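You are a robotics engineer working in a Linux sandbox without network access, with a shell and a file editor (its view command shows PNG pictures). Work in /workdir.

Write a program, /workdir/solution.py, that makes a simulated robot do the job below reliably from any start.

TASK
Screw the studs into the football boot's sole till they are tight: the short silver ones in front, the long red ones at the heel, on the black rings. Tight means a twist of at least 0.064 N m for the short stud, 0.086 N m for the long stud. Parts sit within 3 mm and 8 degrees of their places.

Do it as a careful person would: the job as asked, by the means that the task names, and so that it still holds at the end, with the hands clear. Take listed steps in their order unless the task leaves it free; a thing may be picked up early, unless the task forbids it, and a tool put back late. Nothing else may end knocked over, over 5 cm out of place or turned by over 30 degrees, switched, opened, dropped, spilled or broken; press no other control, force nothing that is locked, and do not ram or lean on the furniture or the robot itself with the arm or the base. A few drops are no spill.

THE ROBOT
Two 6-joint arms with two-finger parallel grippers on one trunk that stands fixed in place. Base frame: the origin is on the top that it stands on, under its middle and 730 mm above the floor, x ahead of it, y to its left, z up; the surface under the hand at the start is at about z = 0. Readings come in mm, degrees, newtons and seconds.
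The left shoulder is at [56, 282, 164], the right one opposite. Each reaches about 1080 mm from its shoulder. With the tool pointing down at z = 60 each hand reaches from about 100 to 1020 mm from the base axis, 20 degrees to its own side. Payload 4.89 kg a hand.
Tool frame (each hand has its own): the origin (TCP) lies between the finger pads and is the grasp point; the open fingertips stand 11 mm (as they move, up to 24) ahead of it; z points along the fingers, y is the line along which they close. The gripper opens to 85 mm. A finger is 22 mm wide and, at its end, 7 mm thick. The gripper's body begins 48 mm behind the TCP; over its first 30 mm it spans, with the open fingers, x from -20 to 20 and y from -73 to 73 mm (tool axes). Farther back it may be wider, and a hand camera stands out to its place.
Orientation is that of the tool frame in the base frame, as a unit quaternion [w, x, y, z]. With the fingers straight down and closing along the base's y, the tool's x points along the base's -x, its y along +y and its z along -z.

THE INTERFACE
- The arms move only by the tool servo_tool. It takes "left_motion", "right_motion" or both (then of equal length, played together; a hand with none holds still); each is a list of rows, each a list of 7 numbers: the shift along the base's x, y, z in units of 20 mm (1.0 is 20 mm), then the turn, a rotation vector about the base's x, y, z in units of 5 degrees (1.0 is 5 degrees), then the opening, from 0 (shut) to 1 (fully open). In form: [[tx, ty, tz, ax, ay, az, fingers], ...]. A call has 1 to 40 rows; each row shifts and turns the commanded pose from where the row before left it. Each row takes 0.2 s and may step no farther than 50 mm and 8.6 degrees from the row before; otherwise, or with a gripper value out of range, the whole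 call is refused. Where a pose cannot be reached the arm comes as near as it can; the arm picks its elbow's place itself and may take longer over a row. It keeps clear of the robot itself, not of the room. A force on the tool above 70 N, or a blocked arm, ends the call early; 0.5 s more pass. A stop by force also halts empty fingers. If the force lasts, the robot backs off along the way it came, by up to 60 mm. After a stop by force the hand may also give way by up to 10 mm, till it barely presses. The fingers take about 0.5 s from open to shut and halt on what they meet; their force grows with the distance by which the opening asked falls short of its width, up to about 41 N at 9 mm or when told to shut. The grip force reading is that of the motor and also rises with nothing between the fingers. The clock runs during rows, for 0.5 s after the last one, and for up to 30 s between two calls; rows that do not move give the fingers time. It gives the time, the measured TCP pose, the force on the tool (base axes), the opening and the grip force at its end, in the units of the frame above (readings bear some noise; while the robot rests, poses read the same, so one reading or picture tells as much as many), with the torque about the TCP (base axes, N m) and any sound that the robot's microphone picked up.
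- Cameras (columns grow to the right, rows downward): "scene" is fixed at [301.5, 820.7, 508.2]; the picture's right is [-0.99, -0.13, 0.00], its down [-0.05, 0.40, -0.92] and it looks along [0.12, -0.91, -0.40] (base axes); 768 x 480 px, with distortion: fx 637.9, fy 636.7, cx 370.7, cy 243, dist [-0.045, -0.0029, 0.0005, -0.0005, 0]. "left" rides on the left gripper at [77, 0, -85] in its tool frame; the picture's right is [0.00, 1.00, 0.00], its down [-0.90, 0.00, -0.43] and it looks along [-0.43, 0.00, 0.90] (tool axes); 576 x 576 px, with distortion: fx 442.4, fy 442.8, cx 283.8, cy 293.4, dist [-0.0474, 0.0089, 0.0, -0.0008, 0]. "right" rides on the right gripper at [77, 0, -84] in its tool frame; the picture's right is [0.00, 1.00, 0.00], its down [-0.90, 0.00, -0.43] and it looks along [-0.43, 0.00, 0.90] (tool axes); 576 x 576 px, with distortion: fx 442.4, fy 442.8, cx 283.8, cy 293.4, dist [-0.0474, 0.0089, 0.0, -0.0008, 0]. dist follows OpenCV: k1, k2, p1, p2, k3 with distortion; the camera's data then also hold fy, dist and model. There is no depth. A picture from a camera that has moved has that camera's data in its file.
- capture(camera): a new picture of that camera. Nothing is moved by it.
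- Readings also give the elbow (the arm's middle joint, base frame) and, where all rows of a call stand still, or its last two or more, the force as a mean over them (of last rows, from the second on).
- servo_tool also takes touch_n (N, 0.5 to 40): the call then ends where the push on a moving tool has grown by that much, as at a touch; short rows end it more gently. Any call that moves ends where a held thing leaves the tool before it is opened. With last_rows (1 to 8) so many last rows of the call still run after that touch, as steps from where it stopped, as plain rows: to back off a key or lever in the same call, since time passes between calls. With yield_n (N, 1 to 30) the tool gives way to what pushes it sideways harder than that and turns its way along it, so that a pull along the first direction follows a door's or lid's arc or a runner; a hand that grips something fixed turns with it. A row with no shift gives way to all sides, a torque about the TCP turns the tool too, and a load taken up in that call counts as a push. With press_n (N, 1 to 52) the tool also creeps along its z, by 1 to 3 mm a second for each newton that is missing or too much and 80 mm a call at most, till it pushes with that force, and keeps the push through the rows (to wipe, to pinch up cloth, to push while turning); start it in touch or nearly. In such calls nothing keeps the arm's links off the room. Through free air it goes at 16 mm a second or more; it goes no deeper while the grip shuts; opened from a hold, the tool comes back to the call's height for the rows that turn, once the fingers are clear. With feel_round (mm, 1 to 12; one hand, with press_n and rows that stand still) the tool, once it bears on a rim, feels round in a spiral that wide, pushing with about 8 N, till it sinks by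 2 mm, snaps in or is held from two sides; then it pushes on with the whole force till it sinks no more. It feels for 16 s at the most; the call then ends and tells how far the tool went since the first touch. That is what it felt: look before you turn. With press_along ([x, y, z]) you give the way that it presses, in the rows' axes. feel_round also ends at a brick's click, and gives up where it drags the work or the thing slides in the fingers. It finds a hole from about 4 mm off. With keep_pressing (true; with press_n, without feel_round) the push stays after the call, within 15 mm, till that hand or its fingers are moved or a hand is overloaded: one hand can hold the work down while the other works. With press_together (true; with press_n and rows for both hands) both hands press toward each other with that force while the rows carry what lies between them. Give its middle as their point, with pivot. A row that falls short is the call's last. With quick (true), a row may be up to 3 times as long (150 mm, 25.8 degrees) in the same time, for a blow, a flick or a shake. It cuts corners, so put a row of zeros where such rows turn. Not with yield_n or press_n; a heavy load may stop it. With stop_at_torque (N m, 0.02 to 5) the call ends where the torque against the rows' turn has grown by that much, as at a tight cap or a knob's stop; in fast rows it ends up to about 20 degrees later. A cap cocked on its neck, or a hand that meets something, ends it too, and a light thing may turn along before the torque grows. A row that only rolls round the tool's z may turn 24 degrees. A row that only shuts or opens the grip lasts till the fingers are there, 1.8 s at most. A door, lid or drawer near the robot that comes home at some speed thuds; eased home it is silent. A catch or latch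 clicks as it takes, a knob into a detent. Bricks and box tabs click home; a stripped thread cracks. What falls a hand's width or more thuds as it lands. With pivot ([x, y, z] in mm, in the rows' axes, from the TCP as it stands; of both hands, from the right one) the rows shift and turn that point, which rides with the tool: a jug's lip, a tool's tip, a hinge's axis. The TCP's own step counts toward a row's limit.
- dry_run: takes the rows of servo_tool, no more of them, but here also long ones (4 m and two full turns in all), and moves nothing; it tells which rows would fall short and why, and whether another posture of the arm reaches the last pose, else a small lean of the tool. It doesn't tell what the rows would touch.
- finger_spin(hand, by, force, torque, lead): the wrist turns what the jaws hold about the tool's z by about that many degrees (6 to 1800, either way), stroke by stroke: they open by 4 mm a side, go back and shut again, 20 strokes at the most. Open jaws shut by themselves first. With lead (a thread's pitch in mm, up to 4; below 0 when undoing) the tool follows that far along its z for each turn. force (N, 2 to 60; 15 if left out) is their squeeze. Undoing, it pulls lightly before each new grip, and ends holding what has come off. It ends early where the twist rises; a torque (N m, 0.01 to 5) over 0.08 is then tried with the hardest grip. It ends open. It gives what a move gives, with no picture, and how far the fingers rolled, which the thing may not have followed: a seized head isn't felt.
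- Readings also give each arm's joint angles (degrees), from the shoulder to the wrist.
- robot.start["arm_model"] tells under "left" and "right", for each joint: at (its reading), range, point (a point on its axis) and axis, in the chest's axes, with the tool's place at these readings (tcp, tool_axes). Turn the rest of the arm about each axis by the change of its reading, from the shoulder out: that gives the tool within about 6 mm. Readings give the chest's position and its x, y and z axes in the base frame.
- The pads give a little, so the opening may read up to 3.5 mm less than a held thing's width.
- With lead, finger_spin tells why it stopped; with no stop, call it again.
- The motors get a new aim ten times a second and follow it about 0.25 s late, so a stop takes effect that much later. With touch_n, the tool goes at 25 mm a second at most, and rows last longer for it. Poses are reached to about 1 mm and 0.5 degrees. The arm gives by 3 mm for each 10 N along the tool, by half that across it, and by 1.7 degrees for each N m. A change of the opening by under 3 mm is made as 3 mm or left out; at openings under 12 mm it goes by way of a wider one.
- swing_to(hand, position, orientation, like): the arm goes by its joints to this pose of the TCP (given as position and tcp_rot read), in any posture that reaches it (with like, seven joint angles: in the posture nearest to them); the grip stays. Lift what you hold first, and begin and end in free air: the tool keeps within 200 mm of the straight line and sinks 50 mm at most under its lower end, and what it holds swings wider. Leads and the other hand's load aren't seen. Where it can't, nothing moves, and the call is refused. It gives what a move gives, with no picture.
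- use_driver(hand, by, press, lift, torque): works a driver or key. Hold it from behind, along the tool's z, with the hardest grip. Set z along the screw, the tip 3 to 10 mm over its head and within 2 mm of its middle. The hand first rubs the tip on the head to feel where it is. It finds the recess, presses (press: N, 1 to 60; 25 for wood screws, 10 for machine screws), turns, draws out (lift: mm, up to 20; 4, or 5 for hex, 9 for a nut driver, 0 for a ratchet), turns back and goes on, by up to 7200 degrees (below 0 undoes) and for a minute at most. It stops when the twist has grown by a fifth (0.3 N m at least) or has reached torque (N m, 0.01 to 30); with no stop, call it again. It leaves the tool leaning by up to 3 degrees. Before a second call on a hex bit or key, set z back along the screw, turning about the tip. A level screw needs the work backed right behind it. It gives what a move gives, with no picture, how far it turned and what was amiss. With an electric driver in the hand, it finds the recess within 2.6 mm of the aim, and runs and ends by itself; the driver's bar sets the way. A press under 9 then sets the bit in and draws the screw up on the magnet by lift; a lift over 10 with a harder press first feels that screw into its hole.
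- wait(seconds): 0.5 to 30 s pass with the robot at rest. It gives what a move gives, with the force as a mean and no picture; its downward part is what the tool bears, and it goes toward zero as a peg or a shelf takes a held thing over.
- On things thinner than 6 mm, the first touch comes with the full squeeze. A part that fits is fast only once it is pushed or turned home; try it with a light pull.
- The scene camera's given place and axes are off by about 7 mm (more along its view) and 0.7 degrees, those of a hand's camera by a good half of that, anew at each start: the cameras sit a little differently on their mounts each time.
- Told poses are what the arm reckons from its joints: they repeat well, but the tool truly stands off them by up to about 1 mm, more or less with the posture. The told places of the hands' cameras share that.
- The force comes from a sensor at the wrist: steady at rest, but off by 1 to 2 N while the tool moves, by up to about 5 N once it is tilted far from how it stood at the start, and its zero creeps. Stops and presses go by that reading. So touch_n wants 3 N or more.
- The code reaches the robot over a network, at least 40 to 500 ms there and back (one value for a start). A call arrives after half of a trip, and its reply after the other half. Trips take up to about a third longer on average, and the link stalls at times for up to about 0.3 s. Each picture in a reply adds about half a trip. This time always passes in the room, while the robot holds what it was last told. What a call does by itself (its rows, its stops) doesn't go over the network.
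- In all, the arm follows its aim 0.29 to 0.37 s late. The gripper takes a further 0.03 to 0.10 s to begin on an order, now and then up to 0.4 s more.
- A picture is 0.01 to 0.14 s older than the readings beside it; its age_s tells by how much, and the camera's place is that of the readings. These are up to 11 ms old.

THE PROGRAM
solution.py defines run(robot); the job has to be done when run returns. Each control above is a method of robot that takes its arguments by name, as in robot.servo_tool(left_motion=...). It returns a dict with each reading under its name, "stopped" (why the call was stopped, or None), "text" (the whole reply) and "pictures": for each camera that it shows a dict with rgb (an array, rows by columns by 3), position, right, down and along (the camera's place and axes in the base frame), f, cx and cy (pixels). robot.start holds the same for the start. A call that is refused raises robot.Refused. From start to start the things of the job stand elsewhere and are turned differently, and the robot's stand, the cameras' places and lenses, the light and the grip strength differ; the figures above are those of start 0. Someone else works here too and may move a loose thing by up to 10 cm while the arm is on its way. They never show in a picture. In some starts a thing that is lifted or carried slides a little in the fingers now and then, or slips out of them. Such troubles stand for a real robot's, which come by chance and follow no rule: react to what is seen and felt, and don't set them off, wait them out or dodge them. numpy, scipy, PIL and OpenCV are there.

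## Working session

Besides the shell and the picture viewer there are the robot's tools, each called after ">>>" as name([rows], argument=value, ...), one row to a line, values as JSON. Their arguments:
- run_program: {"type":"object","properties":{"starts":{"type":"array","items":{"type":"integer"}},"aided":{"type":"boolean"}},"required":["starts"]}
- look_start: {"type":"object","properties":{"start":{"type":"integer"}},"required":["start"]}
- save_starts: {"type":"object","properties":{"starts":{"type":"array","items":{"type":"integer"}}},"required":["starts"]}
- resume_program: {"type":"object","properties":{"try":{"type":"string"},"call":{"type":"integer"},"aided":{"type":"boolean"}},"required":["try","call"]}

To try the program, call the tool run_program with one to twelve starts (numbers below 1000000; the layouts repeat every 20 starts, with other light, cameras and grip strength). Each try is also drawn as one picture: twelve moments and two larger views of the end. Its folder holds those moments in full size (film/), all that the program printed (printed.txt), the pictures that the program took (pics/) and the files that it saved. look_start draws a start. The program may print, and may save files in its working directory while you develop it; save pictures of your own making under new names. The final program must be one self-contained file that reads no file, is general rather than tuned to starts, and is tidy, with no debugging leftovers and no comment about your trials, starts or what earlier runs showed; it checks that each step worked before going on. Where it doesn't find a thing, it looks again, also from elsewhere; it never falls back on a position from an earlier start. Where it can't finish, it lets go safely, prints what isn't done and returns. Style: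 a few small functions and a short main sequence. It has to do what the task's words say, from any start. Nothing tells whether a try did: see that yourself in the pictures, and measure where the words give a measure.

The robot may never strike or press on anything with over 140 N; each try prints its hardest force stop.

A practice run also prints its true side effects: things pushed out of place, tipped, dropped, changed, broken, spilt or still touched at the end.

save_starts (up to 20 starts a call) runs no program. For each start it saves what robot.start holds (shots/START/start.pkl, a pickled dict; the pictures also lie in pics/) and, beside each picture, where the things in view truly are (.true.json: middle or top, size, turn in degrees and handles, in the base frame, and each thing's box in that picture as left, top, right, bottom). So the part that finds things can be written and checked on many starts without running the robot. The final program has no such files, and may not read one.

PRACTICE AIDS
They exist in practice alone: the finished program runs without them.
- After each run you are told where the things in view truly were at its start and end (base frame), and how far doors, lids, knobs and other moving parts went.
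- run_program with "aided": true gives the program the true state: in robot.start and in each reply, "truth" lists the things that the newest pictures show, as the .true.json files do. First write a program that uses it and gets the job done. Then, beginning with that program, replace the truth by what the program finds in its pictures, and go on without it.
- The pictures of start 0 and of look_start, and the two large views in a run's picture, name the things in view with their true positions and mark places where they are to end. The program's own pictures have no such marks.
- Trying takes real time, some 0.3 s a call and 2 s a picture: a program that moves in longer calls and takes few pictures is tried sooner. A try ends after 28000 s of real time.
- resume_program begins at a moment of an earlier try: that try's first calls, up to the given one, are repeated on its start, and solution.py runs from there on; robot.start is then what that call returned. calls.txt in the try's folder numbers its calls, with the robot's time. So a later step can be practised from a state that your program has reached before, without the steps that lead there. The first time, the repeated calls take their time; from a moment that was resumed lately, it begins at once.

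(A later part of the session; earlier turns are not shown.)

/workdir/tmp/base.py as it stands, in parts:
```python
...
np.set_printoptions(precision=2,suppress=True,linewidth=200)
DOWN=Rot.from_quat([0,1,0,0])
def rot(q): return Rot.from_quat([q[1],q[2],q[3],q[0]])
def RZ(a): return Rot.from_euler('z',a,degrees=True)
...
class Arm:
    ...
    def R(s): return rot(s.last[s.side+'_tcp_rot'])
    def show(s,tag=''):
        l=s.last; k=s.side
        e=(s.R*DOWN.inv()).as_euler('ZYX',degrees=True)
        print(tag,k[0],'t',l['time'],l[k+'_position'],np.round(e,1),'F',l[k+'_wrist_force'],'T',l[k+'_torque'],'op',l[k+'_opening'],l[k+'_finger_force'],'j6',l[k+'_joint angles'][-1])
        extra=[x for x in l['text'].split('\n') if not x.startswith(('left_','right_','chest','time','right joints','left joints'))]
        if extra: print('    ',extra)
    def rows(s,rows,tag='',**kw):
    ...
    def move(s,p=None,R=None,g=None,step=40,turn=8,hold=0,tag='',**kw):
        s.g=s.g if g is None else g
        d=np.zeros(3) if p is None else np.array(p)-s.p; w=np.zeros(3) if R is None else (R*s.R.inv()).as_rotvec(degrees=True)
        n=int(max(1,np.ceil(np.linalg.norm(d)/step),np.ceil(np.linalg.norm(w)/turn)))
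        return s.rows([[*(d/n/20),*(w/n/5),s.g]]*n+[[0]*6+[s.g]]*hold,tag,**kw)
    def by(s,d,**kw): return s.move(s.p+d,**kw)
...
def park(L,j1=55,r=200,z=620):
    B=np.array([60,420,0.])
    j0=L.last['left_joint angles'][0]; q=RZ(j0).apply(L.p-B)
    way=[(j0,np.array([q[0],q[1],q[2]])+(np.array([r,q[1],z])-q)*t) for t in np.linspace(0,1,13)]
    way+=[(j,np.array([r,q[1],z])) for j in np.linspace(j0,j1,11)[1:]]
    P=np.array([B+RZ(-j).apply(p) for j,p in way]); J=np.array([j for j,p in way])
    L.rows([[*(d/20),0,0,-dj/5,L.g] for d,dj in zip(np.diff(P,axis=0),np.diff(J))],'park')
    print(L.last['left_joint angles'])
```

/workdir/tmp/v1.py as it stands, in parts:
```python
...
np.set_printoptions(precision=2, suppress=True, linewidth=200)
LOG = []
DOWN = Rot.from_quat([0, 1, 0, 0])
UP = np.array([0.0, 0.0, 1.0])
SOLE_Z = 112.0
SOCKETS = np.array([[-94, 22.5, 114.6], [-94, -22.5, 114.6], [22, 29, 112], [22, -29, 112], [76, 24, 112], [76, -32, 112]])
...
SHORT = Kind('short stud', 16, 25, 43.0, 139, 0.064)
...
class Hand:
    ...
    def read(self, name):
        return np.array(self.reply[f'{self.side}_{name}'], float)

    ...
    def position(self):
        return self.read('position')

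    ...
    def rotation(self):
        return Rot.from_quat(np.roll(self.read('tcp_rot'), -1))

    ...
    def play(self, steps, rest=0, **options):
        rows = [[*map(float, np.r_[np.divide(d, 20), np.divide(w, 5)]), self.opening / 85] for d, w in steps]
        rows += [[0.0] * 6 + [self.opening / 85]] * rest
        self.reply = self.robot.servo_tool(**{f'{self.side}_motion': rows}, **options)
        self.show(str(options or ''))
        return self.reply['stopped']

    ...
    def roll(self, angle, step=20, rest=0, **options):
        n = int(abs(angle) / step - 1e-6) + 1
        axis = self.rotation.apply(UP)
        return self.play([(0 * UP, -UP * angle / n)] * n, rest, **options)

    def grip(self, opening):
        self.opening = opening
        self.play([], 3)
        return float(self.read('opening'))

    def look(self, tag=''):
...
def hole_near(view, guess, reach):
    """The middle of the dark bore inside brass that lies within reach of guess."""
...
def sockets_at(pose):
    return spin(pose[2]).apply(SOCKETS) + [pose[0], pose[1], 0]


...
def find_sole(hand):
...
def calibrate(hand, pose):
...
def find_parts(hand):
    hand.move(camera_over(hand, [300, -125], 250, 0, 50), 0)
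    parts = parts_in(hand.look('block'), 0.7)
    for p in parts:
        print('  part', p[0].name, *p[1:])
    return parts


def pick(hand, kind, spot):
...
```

```bash
cd /workdir; for s in 21 22 23 24 25 27 28 30; do echo "== $s"; grep -v "head pan" runs/012_start$s/printed.txt | sed -n 7,26p | cut -c1-150 | sed -e 's/T \[[^]]*\]//' | grep -E "INHAND|stopped|heard|!!| op (22|21|0|1)" | head -14; grep -c '!!MOVED' runs/012_start$s/printed.txt; done
```

```text
== 21
 r t 15.4 [279.5, -165.1, 48.1] [ 3.7 -0.2 -0.4] F [-0.4, 0.3, 0.6]  op 22.1 34.6 j6 22.3
  INHAND held0 spacer ring [-0.42  0.2  22.1 ] tilt 0 yaw -86.0
 r t 17.1 [279.4, -165.1, 62.5] [ 3.7 -0.2 -0.4] F [-0.5, -0.8, -0.4]  op 22.1 35.1 j6 22.3
 r t 18.6 [279.8, -165.3, 190.2] [ 3.7 -0.2 -0.4] F [-0.4, 0.2, -0.5]  op 22.1 34.8 j6 22.3
 r t 21.3 [294.2, 212.6, 190.2] [ 3.7 -0.2 -0.4] F [-0.2, -0.7, 0.0]  op 22.1 34.6 j6 54.6
 r t 22.7 [294.4, 213.1, 165.0] [ 3.7 -0.2 -0.4] F [-0.3, -0.2, 0.5]  op 22.1 34.2 j6 54.6
  INHAND held1 spacer ring [-0.51 -0.   22.  ] tilt 0 yaw -86.0
 r t 24.2 [294.4, 213.0, 190.1] [ 3.7 -0.2 -0.4] F [-0.1, 0.7, 0.3]  op 22.1 34.5 j6 54.6
 r t 27.1 [278.7, -164.6, 189.9] [ 3.7 -0.2 -0.4] F [0.2, 0.4, 0.1]  op 22.1 34.7 j6 22.5
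 r t 28.5 [279.8, -166.5, 73.2] [ 3.7 -0.2 -0.4] F [-0.8, 0.1, 0.0]  op 22.1 35.2 j6 22.1
  INHAND held2 spacer ring [-1.08 -0.45 21.21] tilt 0 yaw -86.0
 r t 30.8 [279.9, -164.2, 48.7] [ 3.7 -0.2 -0.4] F [0.2, 0.4, 0.5]  op 22.1 34.7 j6 22.4
 r t 42.6 [277.3, -124.1, 43.4] [ 4.4 -0.4  0.3] F [0.2, 0.4, 0.6]  op 16.0 34.4 j6 27.9
0
== 22
 r t 14.9 [320.6, -216.0, 48.5] [-0.1  0.5 -0.3] F [-0.3, 0.5, -0.3]  op 22.0 39.7 j6 14.4
  INHAND held0 spacer ring [-0.58  0.14 22.5 ] tilt 0 yaw -90.0
 r t 16.2 [320.7, -215.9, 62.9] [-0.1  0.5 -0.3] F [0.4, -0.4, -0.6]  op 22.0 39.6 j6 14.4
 r t 17.6 [321.3, -216.1, 190.0] [-0.1  0.5 -0.3] F [0.6, -0.4, -1.0]  op 22.0 39.7 j6 14.4
 r t 20.3 [380.2, 192.4, 190.1] [-0.1  0.3 -0.2] F [-0.2, -0.8, -0.9]  op 22.0 39.7 j6 51.3
 r t 21.4 [380.4, 191.2, 165.1] [-0.1  0.2 -0.2] F [0.1, -0.2, 0.3]  op 0.0 32.4 j6 51.2
 r t 22.6 [380.2, 191.7, 190.2] [-0.1  0.2 -0.2] F [0.9, -0.2, -0.9]  op 0.0 32.2 j6 51.3
 r t 25.3 [320.8, -215.9, 189.6] [-0.1  0.2 -0. ] F [0.2, -0.4, -0.8]  op 0.0 32.0 j6 14.3
 r t 26.6 [320.6, -216.4, 73.9] [-0.1  0.3 -0.3] F [1.2, -0.7, -0.4]  op 0.0 32.1 j6 14.4
!!LOST
 r t 28.3 [320.8, -216.2, 189.4] [-0.1  0.2 -0.2] F [0.5, -0.2, -1.1]  op 0.0 31.9 j6 14.4
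 r t 35.9 [321.4, -173.6, 42.7] [ 0.5 -0.   0.1] F [0.5, -0.7, -0.5]  op 15.8 39.8 j6 21.0
  INHAND held0 long stud [ 0.4  -0.44 20.7 ] tilt 0 yaw -90.0
 r t 37.2 [321.4, -173.9, 57.4] [ 0.5 -0.   0.1] F [0.3, -0.3, -0.6]  op 15.8 39.8 j6 21.0
0
== 23
 r t 16.9 [321.0, -165.7, 47.8] [-0.1 -0.2 -0.1] F [-0.3, -0.1, 0.5]  op 22.0 21.6 j6 22.9
  INHAND held0 spacer ring [ 0.09  0.74 21.8 ] tilt 0 yaw -90.0
 r t 18.9 [320.8, -165.8, 63.2] [-0.1 -0.2  0. ] F [0.4, -0.3, -0.5]  op 22.0 21.4 j6 22.9
 r t 20.5 [321.3, -166.4, 190.1] [-0.1 -0.2  0. ] F [-0.4, 0.3, -0.5]  op 22.0 21.9 j6 22.8
 r t 23.2 [306.4, 187.0, 189.4] [-0.1 -0.2  0. ] F [-0.2, -0.3, -0.1]  op 22.0 21.9 j6 56.3
 r t 24.9 [307.5, 187.2, 165.8] [-0.1 -0.2  0. ] F [0.1, -0.3, 0.2]  op 22.0 21.9 j6 56.2
  INHAND held1 spacer ring [ 0.59 -0.2  21.8 ] tilt 0 yaw -90.0
 r t 26.6 [307.1, 187.0, 189.5] [-0.1 -0.2  0. ] F [0.1, -0.4, -0.2]  op 22.0 21.7 j6 56.2
 r t 29.2 [320.9, -165.5, 190.4] [-0.1 -0.1  0. ] F [0.0, 0.2, 0.0]  op 22.0 21.4 j6 22.8
 r t 30.8 [320.4, -166.2, 73.0] [-0.1  0.1 -0.1] F [0.4, -0.1, 0.3]  op 0.0 18.1 j6 22.7
     ['stopped in row 3 (right hand): the held thing left the tool; the commanded pose is now the measured one']
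!!LOST
 r t 33.5 [320.9, -165.6, 190.3] [-0.1 -0.2  0.1] F [-0.1, -0.2, -0.7]  op 0.0 18.3 j6 22.7
 r t 43.0 [321.4, -123.6, 44.6] [ 0.3 -0.   0.3] F [-1.6, -0.2, 4.2]  op 15.9 21.7 j6 28.2
0
== 24
 r t 16.3 [330.5, -164.6, 48.0] [0.5 0.  0. ] F [-0.6, -0.4, 0.3]  op 21.9 33.0 j6 21.8
  INHAND held0 spacer ring [ 0.5 -0.4 22. ] tilt 0 yaw -90.0
 r t 18.0 [330.0, -165.0, 62.4] [0.5 0.  0. ] F [0.5, -0.5, -0.8]  op 21.9 34.0 j6 21.8
 r t 19.6 [330.0, -164.6, 190.3] [0.5 0.  0. ] F [-0.5, -0.1, -0.4]  op 21.9 33.6 j6 21.8
 r t 22.2 [306.6, 191.4, 190.7] [0.5 0.  0. ] F [0.5, -0.4, -0.5]  op 21.9 34.1 j6 55.8
 r t 23.7 [307.6, 190.5, 165.2] [0.5 0.  0. ] F [0.1, -0.2, -0.2]  op 21.9 33.7 j6 55.7
  INHAND held1 spacer ring [ 0.6 -0.5 22.2] tilt 0 yaw -90.0
 r t 25.2 [307.2, 191.0, 189.3] [0.5 0.  0. ] F [-0.3, -0.8, -1.4]  op 21.9 33.8 j6 55.8
 r t 27.8 [330.1, -164.8, 190.2] [ 0.5 -0.   0.1] F [-0.3, -0.7, -1.1]  op 21.9 33.4 j6 21.8
 r t 29.3 [330.3, -164.2, 73.7] [ 0.5 -0.1 -0. ] F [0.6, -0.6, -0.5]  op 21.9 33.5 j6 21.8
  INHAND held2 spacer ring [ 0.34  0.2  21.7 ] tilt 0 yaw -90.0
 r t 31.9 [330.5, -165.0, 48.3] [0.5 0.  0. ] F [-0.2, -0.6, 0.4]  op 21.9 33.8 j6 21.7
 r t 44.0 [330.0, -123.4, 42.4] [0. 0. 0.] F [0.2, -0.7, -0.4]  op 15.9 33.6 j6 28.2
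0
== 25
 r t 16.6 [270.7, -215.5, 48.3] [-0.1  0.5 -0.1] F [-0.2, 0.1, 0.8]  op 22.1 35.8 j6 17.1
  INHAND held0 spacer ring [-0.48 -0.45 22.3 ] tilt 0 yaw -90.0
 r t 18.2 [270.5, -215.7, 63.0] [-0.1  0.5 -0.1] F [0.0, 0.1, -0.6]  op 22.1 35.8 j6 17.1
 r t 19.7 [271.4, -216.2, 189.6] [-0.1  0.5 -0.1] F [0.0, 0.3, -0.3]  op 22.1 35.3 j6 17.0
 r t 21.9 [237.2, 79.4, 190.3] [-0.1  0.3 -0.6] F [0.2, 0.2, 0.1]  op 0.0 25.2 j6 55.9
     ['heard: thud', 'stopped in row 7 (right hand): the held thing left the tool; the commanded pose is now the measured one']
 r t 23.4 [237.8, 80.3, 164.8] [-0.1  0.3 -0.3] F [0.3, 0.0, 0.2]  op 0.0 26.1 j6 55.9
 r t 24.9 [238.1, 79.3, 189.8] [-0.1  0.3 -0.3] F [-0.2, 0.3, -0.3]  op 0.0 26.2 j6 55.8
 r t 27.2 [270.7, -215.2, 189.3] [-0.1  0.3 -0.1] F [-0.3, 0.3, 0.3]  op 0.0 26.0 j6 17.1
 r t 28.7 [271.0, -216.1, 74.5] [-0.1  0.5 -0.5] F [0.0, 0.3, -0.1]  op 0.0 26.0 j6 17.2
!!LOST
 r t 31.0 [271.1, -216.3, 189.6] [-0.1  0.2 -0.3] F [0.1, 0.3, -0.5]  op 0.0 26.2 j6 17.2
0
== 27
 r t 16.5 [258.9, -161.5, 47.1] [-1.   0.   0.1] F [-0.5, -0.2, 0.2]  op 22.0 30.0 j6 29.2
  INHAND held0 spacer ring [-0.11 -0.54 21.1 ] tilt 0 yaw -91.0
 r t 18.3 [258.7, -161.3, 62.4] [-1.   0.   0.1] F [-0.3, 0.5, -0.2]  op 22.0 29.3 j6 29.1
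 r t 19.9 [259.1, -162.3, 189.6] [-1.  -0.  -0.1] F [-0.1, 0.4, 0.0]  op 22.0 29.4 j6 29.1
 r t 22.8 [241.5, 233.6, 189.2] [-1.   0.1 -0.1] F [-0.2, -0.6, -0.1]  op 22.0 29.8 j6 64.1
 r t 24.4 [242.9, 232.7, 165.4] [-1.   0.1 -0.1] F [-0.8, 0.0, 0.5]  op 22.0 29.9 j6 64.0
  INHAND held1 spacer ring [-0.15 -0.65 21.4 ] tilt 0 yaw -91.0
 r t 26.1 [241.8, 232.7, 189.9] [-1.   0.1 -0.1] F [-0.1, -0.5, -0.4]  op 22.0 30.0 j6 64.0
 r t 28.8 [259.0, -161.7, 190.2] [-1.1 -0.  -0.1] F [0.0, -0.1, 0.2]  op 22.0 29.7 j6 29.2
 r t 30.4 [258.9, -162.1, 72.4] [-1.  -0.  -0.1] F [-0.1, -0.2, 0.0]  op 22.0 29.6 j6 29.1
  INHAND held2 spacer ring [-0.12 -0.86 21.4 ] tilt 0 yaw -91.0
 r t 33.3 [259.3, -161.6, 47.2] [-1.  -0.  -0.1] F [0.0, 0.0, 0.6]  op 22.0 29.9 j6 29.2
     ["stopped in row 5 (right hand): the force on the tool changed by as much as was asked; the commanded pose now lies on the row's line, as far alo
0
== 28
 r t 16.1 [271.1, -216.2, 48.7] [ 0.  -0.3  0. ] F [0.2, 0.3, 0.2]  op 22.0 35.8 j6 16.8
  INHAND held0 spacer ring [ 0.24  1.2  22.7 ] tilt 0 yaw -90.0
 r t 17.8 [271.1, -216.3, 63.0] [-0.  -0.3  0.1] F [0.1, 0.2, -0.3]  op 22.0 35.8 j6 16.8
 r t 19.3 [271.0, -215.9, 190.1] [ 0.  -0.3  0. ] F [0.0, -0.2, -0.3]  op 22.0 35.3 j6 16.9
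 r t 22.3 [313.3, 192.3, 189.6] [-0.  -0.3  0.2] F [0.2, -0.1, -0.1]  op 22.0 36.0 j6 55.9
 r t 23.8 [314.8, 191.5, 164.8] [-0.  -0.3  0.1] F [-0.2, 0.0, 0.0]  op 22.0 36.5 j6 55.7
  INHAND held1 spacer ring [ 0.94  0.45 22.8 ] tilt 0 yaw -90.0
 r t 25.3 [313.9, 192.1, 190.1] [-0.  -0.3  0.1] F [-0.3, 0.1, -0.3]  op 22.0 35.5 j6 55.8
 r t 28.2 [270.7, -215.0, 189.3] [-0.  -0.3  0.1] F [-0.1, 0.4, -0.2]  op 22.0 36.4 j6 17.0
 r t 29.7 [270.9, -217.0, 75.3] [-0.  -0.3  0.1] F [-0.2, 0.5, 0.3]  op 22.0 35.9 j6 16.7
  INHAND held2 spacer ring [ 0.03  0.96 22.3 ] tilt 0 yaw -90.0
 r t 32.2 [271.2, -216.3, 49.2] [ 0.  -0.3  0. ] F [-0.2, 0.2, -0.2]  op 22.0 35.5 j6 16.8
 r t 44.5 [271.1, -174.0, 44.0] [ 0.   0.  -0.5] F [0.1, 0.3, 0.0]  op 16.0 35.9 j6 25.3
0
== 30
 r t 16.9 [271.2, -216.3, 48.3] [-0.1  0.3 -0. ] F [-0.5, -0.1, -0.1]  op 22.1 27.6 j6 16.8
  INHAND held0 spacer ring [ 0.07  0.3  22.3 ] tilt 0 yaw -90.0
 r t 18.7 [271.0, -216.4, 63.6] [-0.1  0.3 -0. ] F [-0.7, 0.1, -0.7]  op 22.1 27.8 j6 16.8
 r t 20.2 [270.8, -215.7, 189.2] [-0.1  0.3 -0. ] F [-0.4, -0.3, -0.5]  op 22.1 28.0 j6 16.9
 r t 23.3 [292.7, 199.9, 190.1] [-0.1  0.3 -0. ] F [-0.6, -0.2, -0.5]  op 22.1 27.8 j6 57.7
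 r t 24.8 [293.4, 200.4, 164.7] [-0.1  0.3 -0. ] F [-0.8, 0.1, 0.2]  op 22.1 28.1 j6 57.7
  INHAND held1 spacer ring [ 0.27  0.6  21.7 ] tilt 0 yaw -90.0
 r t 26.4 [293.2, 200.5, 190.3] [-0.1  0.3 -0. ] F [-0.7, 0.1, -0.1]  op 22.1 28.7 j6 57.7
 r t 29.5 [270.9, -216.2, 190.1] [-0.1  0.3 -0. ] F [-0.6, 0.8, -0.4]  op 22.1 27.6 j6 16.9
 r t 31.1 [270.8, -215.8, 74.0] [-0.1  0.3 -0. ] F [-0.5, 0.2, -0.3]  op 22.1 27.8 j6 16.9
  INHAND held2 spacer ring [-0.33 -0.2  22.  ] tilt 0 yaw -90.0
 r t 33.7 [272.1, -216.5, 48.4] [-0.1  0.3 -0. ] F [0.2, -0.3, -0.1]  op 22.1 27.7 j6 16.7
 r t 46.4 [271.1, -174.0, 43.0] [ 0.3  0.2 -0.2] F [-0.2, 0.0, 0.0]  op 16.0 27.8 j6 24.7
0
```

```bash
cd /workdir; python - <<'E'
s=open('tmp/base.py').read()
s=s.replace("DOWN=Rot","V=open('verbose.txt','w')\nDOWN=Rot",1)
s=s.replace("l[k+'_joint angles'][-1])","l[k+'_joint angles'][-1],file=V,flush=True)")
s=s.replace("'left joints'))]","'left joints','head pan'))]")
s=s.replace("if extra: print('    ',extra)","if extra: print('    ',extra,file=V,flush=True)")
s=s.replace("    print(L.last['left_joint angles'])\n","")
open('tmp/base.py','w').write(s)
E
cat tmp/base.py > solution.py; cat >> solution.py <<'E'
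LOG=[]
KNOWN={}
def snap(A,tag,cam='right'):
    r=A.r.capture(camera=cam); T=r.get('truth') or []
    LOG.append(dict(tag=tag,pic=r['pictures'][cam],p=A.p,q=A.R.as_quat(),truth=T,op=A.last['right_opening']))
    for t in T:
        c=np.array(t['centre'])
        if t['name'] in('boot cradle','stud block','boot stud leaflet'):
            if t['name'] in KNOWN and np.linalg.norm(KNOWN[t['name']]-c)>1.5: print('!!MOVED',tag,t['name'],KNOWN[t['name']],c,t['yaw'])
            KNOWN[t['name']]=c
        elif tag.startswith('held') and t['name'] in('spacer ring','long stud','short stud') and np.linalg.norm(c-A.p)<36:
            print(' ',np.round(A.R.inv().apply(c-A.p),0),t['tilt'],end='')
    return T
def near(T,name,p):
    c=[np.array(t['centre'],float) for t in T if t['name']==name and abs(t['centre'][2]-23)<3.5 and t['tilt']<5]
    return min(c,key=lambda x:np.linalg.norm((x-p)[:2])) if c else None
def run(robot):
    L,A=Arm(robot,'left'),Arm(robot,'right')
    try:
        park(L)
        for t in robot.start['truth']:
            if t['name'] in('boot cradle','stud block','boot stud leaflet'): KNOWN[t['name']]=np.array(t['centre'],float)
        A.move([330,-125,300],DOWN,g=36/85,step=48)
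        for name,z,w in(('spacer ring',42,22),('long stud',42,16),('short stud',42,16))*2:
            A.move([330,-125,250],DOWN,g=(w+14)/85,step=48)
            T=snap(A,'block')
            p=near(T,name,np.array([0,0,0]))
            if p is None: continue
            A.move([p[0],p[1],75],DOWN,step=48,hold=1)
            T=snap(A,'hover'); p=near(T,name,p)
            if p is None: continue
            yaw=[t['yaw'] for t in T if t['name']=='stud block'][0]
            yaw=(yaw+90+30)%60-30
            A.move([p[0],p[1],66],RZ(yaw)*DOWN)
            A.move([p[0],p[1],z],step=6,touch_n=4)
            A.move(g=0,hold=2); at=A.p
            print(name[:6],end='')
            snap(A,'held0')
            A.by([0,0,15],step=8); A.move([p[0],p[1],190],step=45)
            b=KNOWN['boot cradle']
            A.move([b[0],b[1],190],step=45)
            A.move([b[0],b[1],165],hold=2)
            snap(A,'held1')
            A.move([b[0],b[1],190]); A.move([p[0],p[1],190],step=45); A.move(at+[0,0,25],step=45)
            snap(A,'held2')
            if A.last['right_opening']<10:
                print('!!LOST'); A.move([p[0],p[1],190]); continue
            print()
            A.move(at+[0,0,.5],step=5,touch_n=4)
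            A.move(g=(w+14)/85,hold=2); A.by([0,0,40])
    finally:
        pickle.dump(LOG,open('log.pkl','wb'))
E
cp solution.py tmp/probe2.py
```

```text
(no output)
```

>>> run_program(starts=[22,23,25,24,31,32,33,34], aided=true)

```text
start 22: the program ran to its end; ended at 151 s after 122 calls; force stops 0; side effects: none; picture: runs/013_start22/film.png
truly, at the start (base frame, mm): boot cradle middle [380.0, 192.0, 58.0], turned 92.0 degrees; spacer ring middle [321.0, -216.0, 26.0], turned -90.0 degrees; spacer ring middle [369.0, -216.0, 26.0], turned -90.0 degrees; short stud middle [321.0, -86.0, 20.0], turned -90.0 degrees; short stud middle [369.0, -86.0, 20.0], turned -90.0 degrees; short stud middle [321.0, -130.0, 20.0], turned -90.0 degrees; short stud middle [369.0, -130.0, 20.0], turned -90.0 degrees; long stud middle [321.0, -174.0, 22.0], turned -90.0 degrees; long stud middle [369.0, -174.0, 22.0], turned -90.0 degrees; boot stud leaflet middle [629.0, -19.0, 133.0], turned -72.0 degrees; pink t-shirt middle [699.0, 413.0, 46.0], its own corners (two of the hem, then the upper outer ends) [[797.0, 371.0, 2.0], [765.0, 389.0, 2.0], [796.0, 453.0, 31.0], [794.0, 439.0, 4.0]], the middle of its top edge [640.0, 435.0, 79.0], 12% lying open; stud block middle [345.0, -150.0, 14.0], turned -90.0 degrees
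truly, at the end (base frame, mm): boot cradle middle [380.0, 192.0, 58.0], turned 92.0 degrees; spacer ring middle [322.0, -215.0, 26.0], turned -90.0 degrees; spacer ring middle [369.0, -216.0, 26.0], turned -90.0 degrees; short stud middle [321.0, -86.0, 20.0], turned -90.0 degrees; short stud middle [369.0, -86.0, 20.0], turned -90.0 degrees; short stud middle [321.0, -130.0, 20.0], turned -90.0 degrees; short stud middle [369.0, -130.0, 20.0], turned -90.0 degrees; long stud middle [321.0, -174.0, 22.0], turned -90.0 degrees; long stud middle [369.0, -174.0, 22.0], turned -90.0 degrees; stud block middle [345.0, -150.0, 14.0], turned -90.0 degrees; boot stud leaflet middle [629.0, -19.0, 133.0], turned -72.0 degrees
spacer  [-0. -0. 16.] 0  [ 0.  0. 16.] 0  [-0. -0. 13.] 0
long s  [ 1. -0. 20.] 0  [ 1. -0. 20.] 0  [ 1.  0. 23.] 0
short   [-0.  0. 22.] 0  [-1.  0. 22.] 0  [-0. -0. 22.] 0
spacer  [-0. -0. 17.] 0  [-1. -0. 16.] 0  [-0.  0. 16.] 0
long s  [ 0. -0. 20.] 0  [ 1.  0. 21.] 0  [ 0.  0. 21.] 0
short   [ 0.  1. 22.] 0  [ 0. -0. 23.] 0  [-1.  0. 22.] 0

start 23: the program ran to its end; ended at 183 s after 122 calls; force stops 0; side effects: none; picture: runs/013_start23/film.png
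truly, at the start (base frame, mm): boot cradle middle [307.0, 187.0, 58.0], turned -140.0 degrees; spacer ring middle [321.0, -166.0, 26.0], turned -90.0 degrees; spacer ring middle [369.0, -166.0, 26.0], turned -90.0 degrees; short stud middle [321.0, -36.0, 20.0], turned -90.0 degrees; short stud middle [369.0, -36.0, 20.0], turned -90.0 degrees; short stud middle [321.0, -80.0, 20.0], turned -90.0 degrees; short stud middle [369.0, -80.0, 20.0], turned -90.0 degrees; long stud middle [321.0, -124.0, 22.0], turned -90.0 degrees; long stud middle [369.0, -124.0, 22.0], turned -90.0 degrees; boot stud leaflet middle [673.0, -18.0, 133.0], turned -86.0 degrees; pink t-shirt middle [699.0, 463.0, 46.0], its own corners (two of the hem, then the upper outer ends) [[797.0, 421.0, 2.0], [765.0, 439.0, 2.0], [796.0, 503.0, 31.0], [794.0, 489.0, 4.0]], the middle of its top edge [640.0, 485.0, 79.0], 12% lying open; stud block middle [345.0, -100.0, 14.0], turned -90.0 degrees
truly, at the end (base frame, mm): boot cradle middle [307.0, 187.0, 58.0], turned -140.0 degrees; spacer ring middle [322.0, -165.0, 26.0], turned -91.0 degrees; spacer ring middle [369.0, -165.0, 26.0], turned -90.0 degrees; short stud middle [321.0, -35.0, 20.0], turned -90.0 degrees; short stud middle [369.0, -35.0, 20.0], turned -90.0 degrees; short stud middle [321.0, -79.0, 20.0], turned -90.0 degrees; short stud middle [369.0, -79.0, 20.0], turned -90.0 degrees; long stud middle [321.0, -122.0, 22.0], turned -90.0 degrees; long stud middle [369.0, -123.0, 22.0], turned -90.0 degrees; stud block middle [345.0, -99.0, 14.0], turned -90.0 degrees; boot stud leaflet middle [673.0, -18.0, 133.0], turned -86.0 degrees
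spacer  [ 0.  1. 15.] 0  [ 0. -0. 13.] 0  [-0.  0.  9.] 0
long s  [ 1.  0. 20.] 0  [ 1.  0. 21.] 0  [ 1.  0. 23.] 0
short   [-0.  0. 22.] 0  [-0. -0. 24.] 0  [-0. -0. 25.] 0
spacer  [ 0.  0. 16.] 0  [-1.  0. 16.] 0  [-1.  0. 16.] 0
long s  [ 0.  1. 21.] 0  [ 1. -0. 20.] 0  [ 0.  0. 20.] 0
short   [ 0.  1. 23.] 0  [ 1.  0. 22.] 0  [ 0.  0. 23.] 0

start 25: the program ran to its end; ended at 164 s after 122 calls; force stops 0; side effects: none; picture: runs/013_start25/film.png
truly, at the start (base frame, mm): boot cradle middle [238.0, 80.0, 58.0], turned -158.0 degrees; spacer ring middle [271.0, -216.0, 26.0], turned -90.0 degrees; spacer ring middle [319.0, -216.0, 26.0], turned -90.0 degrees; short stud middle [319.0, -86.0, 20.0], turned -90.0 degrees; short stud middle [319.0, -130.0, 20.0], turned -90.0 degrees; long stud middle [271.0, -174.0, 22.0], turned -90.0 degrees; long stud middle [319.0, -174.0, 22.0], turned -90.0 degrees; boot stud leaflet middle [629.0, -57.0, 133.0], turned -94.0 degrees
truly, at the end (base frame, mm): boot cradle middle [238.0, 80.0, 58.0], turned -158.0 degrees; spacer ring middle [272.0, -216.0, 26.0], turned -90.0 degrees; spacer ring middle [319.0, -216.0, 26.0], turned -90.0 degrees; short stud middle [272.0, -85.0, 20.0], turned -90.0 degrees; short stud middle [319.0, -86.0, 20.0], turned -90.0 degrees; short stud middle [271.0, -130.0, 20.0], turned -90.0 degrees; short stud middle [319.0, -130.0, 20.0], turned -90.0 degrees; long stud middle [272.0, -174.0, 22.0], turned -90.0 degrees; long stud middle [319.0, -174.0, 22.0], turned -90.0 degrees; stud block middle [295.0, -150.0, 14.0], turned -90.0 degrees; boot stud leaflet middle [629.0, -57.0, 133.0], turned -94.0 degrees
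spacer  [-0.  0. 16.] 0  [ 0.  1. 16.] 0  [-0. -1. 13.] 0
long s  [-0.  0. 19.] 0  [-1.  0. 19.] 0  [-0. -0. 19.] 0
short   [-1.  0. 22.] 0  [-1. -1. 22.] 0  [-1. -0. 22.] 0
spacer  [-1. -0. 16.] 0  [-0.  0. 15.] 0  [-1.  0. 15.] 0
long s  [ 0. -1. 20.] 0  [-0.  0. 19.] 0  [-0. -0. 19.] 0
short   [-0.  0. 21.] 0  [-0. -0. 22.] 0  [ 0.  0. 21.] 0

start 24: the program ran to its end; ended at 174 s after 122 calls; force stops 0; side effects: none; picture: runs/013_start24/film.png
truly, at the start (base frame, mm): boot cradle middle [307.0, 191.0, 58.0], turned -144.0 degrees; spacer ring middle [330.0, -165.0, 26.0], turned -90.0 degrees; spacer ring middle [378.0, -165.0, 26.0], turned -90.0 degrees; short stud middle [330.0, -35.0, 20.0], turned -90.0 degrees; short stud middle [378.0, -35.0, 20.0], turned -90.0 degrees; short stud middle [330.0, -79.0, 20.0], turned -90.0 degrees; short stud middle [378.0, -79.0, 20.0], turned -90.0 degrees; long stud middle [330.0, -123.0, 22.0], turned -90.0 degrees; long stud middle [378.0, -123.0, 22.0], turned -90.0 degrees; boot stud leaflet middle [615.0, 33.0, 133.0], turned -100.0 degrees
truly, at the end (base frame, mm): boot cradle middle [307.0, 191.0, 58.0], turned -144.0 degrees; spacer ring middle [378.0, -165.0, 26.0], turned -90.0 degrees; short stud middle [330.0, -35.0, 20.0], turned -90.0 degrees; short stud middle [378.0, -35.0, 20.0], turned -90.0 degrees; short stud middle [330.0, -79.0, 20.0], turned -90.0 degrees; short stud middle [378.0, -79.0, 20.0], turned -90.0 degrees; long stud middle [331.0, -124.0, 22.0], turned -90.0 degrees; long stud middle [378.0, -123.0, 22.0], turned -90.0 degrees; stud block middle [354.0, -99.0, 14.0], turned -90.0 degrees; boot stud leaflet middle [615.0, 33.0, 133.0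], turned -100.0 degrees
spacer  [ 1. -0. 16.] 0  [ 0.  0. 13.] 0  [ 0.  1. 11.] 0
long s  [ 0.  0. 20.] 0  [ 1. -0. 22.] 0  [ 0. -0. 24.] 0
short   [ 0.  0. 23.] 0  [ 0.  0. 23.] 0  [-1.  0. 23.] 0
spacer  [ 0. -0. 17.] 0  [ 1.  0. 16.] 0  [ 1. -0. 17.] 0
long s  [-0. -0. 20.] 0  [ 1. -0. 21.] 0  [-0.  0. 22.] 0
short   [ 0. -0. 23.] 0  [ 0.  0. 23.] 0  [-0.  0. 23.] 0

start 31: the program ran to its end; ended at 185 s after 122 calls; force stops 0; side effects: none; picture: runs/013_start31/film.png
truly, at the start (base frame, mm): boot cradle middle [213.0, 211.0, 58.0], turned -126.0 degrees; spacer ring middle [221.0, -166.0, 26.0], turned -90.0 degrees; spacer ring middle [269.0, -166.0, 26.0], turned -90.0 degrees; short stud middle [221.0, -36.0, 20.0], turned -90.0 degrees; short stud middle [269.0, -36.0, 20.0], turned -90.0 degrees; short stud middle [221.0, -80.0, 20.0], turned -90.0 degrees; short stud middle [269.0, -80.0, 20.0], turned -90.0 degrees; long stud middle [221.0, -124.0, 22.0], turned -90.0 degrees; long stud middle [269.0, -124.0, 22.0], turned -90.0 degrees; boot stud leaflet middle [604.0, 56.0, 133.0], turned -85.0 degrees; pink t-shirt middle [599.0, 464.0, 46.0], its own corners (two of the hem, then the upper outer ends) [[697.0, 421.0, 2.0], [665.0, 440.0, 2.0], [696.0, 503.0, 31.0], [694.0, 489.0, 4.0]], the middle of its top edge [540.0, 485.0, 79.0], 12% lying open
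truly, at the end (base frame, mm): boot cradle middle [213.0, 211.0, 58.0], turned -126.0 degrees; spacer ring middle [222.0, -166.0, 26.0], turned -90.0 degrees; spacer ring middle [269.0, -167.0, 26.0], turned -90.0 degrees; short stud middle [222.0, -38.0, 20.0], turned -90.0 degrees; short stud middle [269.0, -37.0, 20.0], turned -90.0 degrees; short stud middle [221.0, -81.0, 20.0], turned -90.0 degrees; short stud middle [269.0, -81.0, 20.0], turned -90.0 degrees; long stud middle [221.0, -126.0, 22.0], turned -90.0 degrees; long stud middle [269.0, -125.0, 22.0], turned -90.0 degrees; stud block middle [245.0, -101.0, 14.0], turned -90.0 degrees; boot stud leaflet middle [604.0, 56.0, 133.0], turned -85.0 degrees
spacer  [ 0. -0. 16.] 0  [ 0.  0. 17.] 0  [-0. -0. 17.] 0
long s  [ 0. -1. 20.] 0  [-0. -0. 20.] 0  [-0. -0. 20.] 0
short   [-0. -1. 23.] 0  [ 0. -1. 23.] 0  [-0. -0. 23.] 0
spacer  [ 1. -0. 17.] 0  [ 1. -1. 11.] 0  [ 0.  0. 10.] 0
long s  [-0. -0. 19.] 0  [-0. -0. 20.] 0  [-1. -1. 20.] 0
short   [-0. -1. 22.] 0  [-0. -0. 22.] 0  [-1. -1. 21.] 0

start 32: the program ran to its end; ended at 133 s after 120 calls; force stops 0; side effects: none; picture: runs/013_start32/film.png
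truly, at the start (base frame, mm): boot cradle middle [262.0, 195.0, 58.0], turned 94.0 degrees; spacer ring middle [321.0, -166.0, 26.0], turned -90.0 degrees; spacer ring middle [369.0, -166.0, 26.0], turned -90.0 degrees; short stud middle [321.0, -36.0, 20.0], turned -90.0 degrees; short stud middle [369.0, -36.0, 20.0], turned -90.0 degrees; short stud middle [321.0, -80.0, 20.0], turned -90.0 degrees; short stud middle [369.0, -80.0, 20.0], turned -90.0 degrees; long stud middle [321.0, -124.0, 22.0], turned -90.0 degrees; long stud middle [369.0, -124.0, 22.0], turned -90.0 degrees; boot stud leaflet middle [706.0, 69.0, 133.0], turned -103.0 degrees; pink t-shirt middle [699.0, 464.0, 46.0], its own corners (two of the hem, then the upper outer ends) [[797.0, 421.0, 2.0], [765.0, 440.0, 2.0], [795.0, 503.0, 31.0], [794.0, 490.0, 4.0]], the middle of its top edge [640.0, 485.0, 79.0], 12% lying open; stud block middle [345.0, -100.0, 14.0], turned -90.0 degrees
truly, at the end (base frame, mm): boot cradle middle [262.0, 195.0, 58.0], turned 94.0 degrees; spacer ring middle [321.0, -166.0, 26.0], turned -90.0 degrees; spacer ring middle [369.0, -166.0, 26.0], turned -90.0 degrees; short stud middle [321.0, -3.0, 8.0], turned -14.0 degrees; short stud middle [369.0, -36.0, 20.0], turned -90.0 degrees; short stud middle [321.0, -80.0, 20.0], turned -90.0 degrees; short stud middle [369.0, -80.0, 20.0], turned -90.0 degrees; long stud middle [322.0, -124.0, 22.0], turned -90.0 degrees; long stud middle [369.0, -124.0, 22.0], turned -90.0 degrees; stud block middle [345.0, -100.0, 14.0], turned -90.0 degrees; boot stud leaflet middle [706.0, 69.0, 133.0], turned -103.0 degrees
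spacer  [ 0. -0. 16.] 0  [ 1.  0. 16.] 0  [ 1. -0. 14.] 0
long s  [-0. -0. 20.] 0  [-0.  0. 23.] 0  [ 1.  0. 24.] 0
short   [ 1.  0. 22.] 0  [ 1.  0. 25.] 0  [ 1.  0. 25.] 0
spacer  [-0. -0. 16.] 0  [-1. -0. 16.] 0  [-0.  0. 16.] 0
long s  [-0. -0. 21.] 0  [-1.  0. 20.] 0  [-0. -0. 21.] 0
short   [ 0. -0. 22.] 0!!LOST

start 33: the program ran to its end; ended at 142 s after 122 calls; force stops 0; side effects: none; picture: runs/013_start33/film.png
truly, at the start (base frame, mm): boot cradle middle [409.0, 211.0, 58.0], turned 73.0 degrees; spacer ring middle [321.0, -166.0, 26.0], turned -90.0 degrees; spacer ring middle [369.0, -166.0, 26.0], turned -90.0 degrees; short stud middle [321.0, -36.0, 20.0], turned -90.0 degrees; short stud middle [369.0, -36.0, 20.0], turned -90.0 degrees; short stud middle [321.0, -80.0, 20.0], turned -90.0 degrees; short stud middle [369.0, -80.0, 20.0], turned -90.0 degrees; long stud middle [321.0, -124.0, 22.0], turned -90.0 degrees; long stud middle [369.0, -124.0, 22.0], turned -90.0 degrees; boot stud leaflet middle [695.0, 34.0, 133.0], turned -98.0 degrees; stud block middle [345.0, -100.0, 14.0], turned -90.0 degrees; pink t-shirt middle [699.0, 464.0, 46.0], its own corners (two of the hem, then the upper outer ends) [[797.0, 421.0, 2.0], [765.0, 440.0, 2.0], [795.0, 503.0, 31.0], [794.0, 490.0, 4.0]], the middle of its top edge [640.0, 485.0, 79.0], 12% lying open
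truly, at the end (base frame, mm): boot cradle middle [409.0, 211.0, 58.0], turned 73.0 degrees; spacer ring middle [321.0, -166.0, 26.0], turned -90.0 degrees; spacer ring middle [369.0, -166.0, 26.0], turned -90.0 degrees; short stud middle [322.0, -36.0, 20.0], turned -91.0 degrees; short stud middle [369.0, -36.0, 20.0], turned -90.0 degrees; short stud middle [321.0, -80.0, 20.0], turned -90.0 degrees; short stud middle [369.0, -80.0, 20.0], turned -90.0 degrees; long stud middle [322.0, -123.0, 22.0], turned -90.0 degrees; long stud middle [369.0, -124.0, 22.0], turned -90.0 degrees; stud block middle [346.0, -100.0, 14.0], turned -90.0 degrees; boot stud leaflet middle [695.0, 34.0, 133.0], turned -98.0 degrees
spacer  [ 1. -0. 16.] 0  [ 0.  1. 16.] 0  [ 1. -0. 16.] 0
long s  [ 0.  0. 20.] 0  [ 1.  0. 20.] 0  [ 0. -0. 19.] 0
short   [ 0.  0. 23.] 0  [ 1. -0. 23.] 0  [ 1.  0. 22.] 0
spacer  [-0.  0. 16.] 0  [-0.  0. 16.] 0  [ 0. -0. 17.] 0
long s  [ 1.  1. 20.] 0  [ 1.  0. 20.] 0  [ 1.  1. 20.] 0
short   [ 0.  0. 22.] 0  [ 1.  1. 22.] 0  [ 1. -0. 22.] 0

start 34: the program ran to its end; ended at 137 s after 122 calls; force stops 0; side effects: none; picture: runs/013_start34/film.png
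truly, at the start (base frame, mm): boot cradle middle [367.0, 183.0, 58.0], turned -158.0 degrees; spacer ring middle [321.0, -166.0, 26.0], turned -90.0 degrees; spacer ring middle [369.0, -166.0, 26.0], turned -90.0 degrees; short stud middle [321.0, -36.0, 20.0], turned -90.0 degrees; short stud middle [369.0, -36.0, 20.0], turned -90.0 degrees; short stud middle [321.0, -80.0, 20.0], turned -90.0 degrees; short stud middle [369.0, -80.0, 20.0], turned -90.0 degrees; long stud middle [321.0, -124.0, 22.0], turned -90.0 degrees; long stud middle [369.0, -124.0, 22.0], turned -90.0 degrees; boot stud leaflet middle [696.0, 81.0, 133.0], turned -104.0 degrees; pink t-shirt middle [699.0, 464.0, 46.0], its own corners (two of the hem, then the upper outer ends) [[797.0, 421.0, 2.0], [765.0, 440.0, 2.0], [795.0, 503.0, 31.0], [794.0, 490.0, 4.0]], the middle of its top edge [640.0, 485.0, 79.0], 12% lying open; stud block middle [345.0, -100.0, 14.0], turned -90.0 degrees
truly, at the end (base frame, mm): boot cradle middle [367.0, 183.0, 58.0], turned -158.0 degrees; spacer ring middle [369.0, -166.0, 26.0], turned -90.0 degrees; short stud middle [322.0, -36.0, 20.0], turned -90.0 degrees; short stud middle [369.0, -36.0, 20.0], turned -90.0 degrees; short stud middle [321.0, -80.0, 20.0], turned -90.0 degrees; short stud middle [369.0, -80.0, 20.0], turned -90.0 degrees; long stud middle [321.0, -124.0, 22.0], turned -90.0 degrees; long stud middle [369.0, -124.0, 22.0], turned -90.0 degrees; stud block middle [345.0, -100.0, 14.0], turned -90.0 degrees; boot stud leaflet middle [696.0, 81.0, 133.0], turned -104.0 degrees
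spacer  [ 0. -0. 15.] 0  [ 1.  0. 15.] 0  [ 0. -0. 15.] 0
long s  [ 0.  0. 20.] 0  [ 1. -0. 20.] 0  [ 0.  0. 19.] 0
short   [ 0. -0. 23.] 0  [-0. -0. 23.] 0  [-0. -0. 22.] 0
spacer  [ 1. -0. 15.] 0  [ 1.  0. 16.] 0  [ 1.  0. 16.] 0
long s  [-1. -0. 20.] 0  [-0.  1. 20.] 0  [-0.  0. 20.] 0
short   [-0.  0. 22.] 0  [ 0. -0. 21.] 0  [ 0. -0. 22.] 0
```

```bash
cd /workdir; grep -n -B6 -A3 "left the tool" runs/013_start32/verbose.txt | cut -c1-170 | sed -e 's/T \[[^]]*\]//'; python - <<'E'
s=open('tmp/v1.py').read()
s=s[:s.index('def run(robot)')]
s=s.replace("LOG = []","LOG = []\nV=open('verbose.txt','w')\nsay=print\ndef print(*a,**k): say(*a,**k,file=V,flush=True)")
s=s.replace("'left joints'))]","'left joints','head pan'))]")
open('tmp/v1lib.py','w').write(s)
E
cat tmp/v1lib.py > solution.py; cat >> solution.py <<'E'
def pull(hand):
    z=hand.position[2]
    hand.play([(2.0*UP,0*UP)]*2,2)
    f=hand.read('wrist_force')[2]; dz=hand.position[2]-z
    if f>-2: hand.play([],4,press_n=4)
    else: hand.play([(-2.0*UP,0*UP)]*2,0)
    return f'{z:.1f}/{dz:.1f}/{f:.0f}', f<-2
def run(robot):
    left, hand = Hand(robot, 'left'), Hand(robot, 'right')
    park(left)
    hand.look('first')
    hand.move([330, -100, 330], 0)
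    pose = calibrate(hand, find_sole(hand))
    for k,d in zip((2,3,4,5),(0,1.0,1.8,2.8)):
        hand.opening = 36
        hand.move(np.r_[hand.position[:2], 200])
        parts = [p for p in find_parts(hand) if p[0] == SHORT]
        offset = pick(hand, SHORT, parts[0][1])
        if offset is None: say('lost'); continue
        socket=sockets_at(pose)[k]
        heading = np.degrees(np.arctan2(socket[1] + 420, socket[0] - 60)) - np.degrees(np.arcsin(133 / np.hypot(socket[1] + 420, socket[0] - 60)))
        hand.move(np.r_[socket[:2],190],heading+60)
        hand.roll(-105)
        hand.move(np.r_[socket[:2],170],rest=2)
        hole=hole_near(hand.look('socket'),socket,5)
        if hole is None: say('nohole'); hole=socket
        goal=np.r_[(hole-hand.rotation.apply(offset))[:2]+[d,0],153]
        hand.move(goal,step=8); hand.move(goal)
        e=hand.position-goal
        hand.play([],8,press_n=5)
        say(f'd={d} err {e[0]:.1f} {e[1]:.1f} slid {(hand.position-goal)[0]:.1f} F',hand.read('wrist_force'),end=' ')
        if d>2.5:
            hand.play([],3,press_n=8,feel_round=3)
            say('FEEL',hand.position-goal,hand.reply['stopped'],end=' ')
        t,held=pull(hand); say(t,end=' ')
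        for i in range(6):
            hand.roll(55,step=12,rest=1,press_n=4)
            if not held:
                t,held=pull(hand); say(t,end=' ')
        hand.grip(26); hand.move(hand.position+35*UP,step=12)
        r=robot.capture(camera='right')
        for t in r['truth']:
            if t['name']=='short stud' and np.linalg.norm(np.array(t['centre'])-socket)<30: say('->',t['centre'][2],t['tilt'],end='')
        say()
E
```

```text
82- r t 119.0 [321.4, -35.9, 66.0] [-0.  -0.3  0.5] F [-0.2, -0.1, 0.2]  op 30.0 0.0 j6 38.9
83- r t 120.6 [321.3, -35.9, 42.3] [-0.  -0.3  0.5] F [-0.3, -0.1, 0.3]  op 30.0 0.1 j6 38.9
84- r t 122.0 [321.3, -35.9, 42.3] [-0.  -0.3  0.5] F [-0.3, 0.1, 0.4]  op 16.0 19.6 j6 38.9
85- r t 123.1 [321.0, -36.2, 57.5] [-0.  -0.3  0.5] F [-0.5, -0.2, -0.4]  op 16.0 20.0 j6 38.9
86- r t 124.4 [321.2, -35.8, 190.3] [-0.  -0.3  0.5] F [0.0, 0.2, -0.7]  op 16.0 19.5 j6 38.9
87- r t 125.6 [291.5, 77.8, 189.2] [-0.  -0.3  0.2] F [-0.6, -0.2, -0.2]  op 0.0 15.5 j6 51.0
88:     ['heard: thud', 'stopped in row 4 (right hand): the held thing left the tool; the commanded pose is now the measured one']
89- r t 127.4 [261.9, 195.0, 165.3] [-0.  -0.3  0.2] F [-0.8, 0.0, 0.1]  op 0.0 15.3 j6 59.9
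90- r t 128.3 [261.8, 194.8, 190.3] [-0.  -0.3  0.3] F [-0.2, 0.4, 0.4]  op 0.0 15.8 j6 59.9
91- r t 130.1 [321.4, -36.1, 189.5] [-0.  -0.3  0.5] F [-0.5, -0.4, 0.7]  op 0.0 15.3 j6 38.8
```

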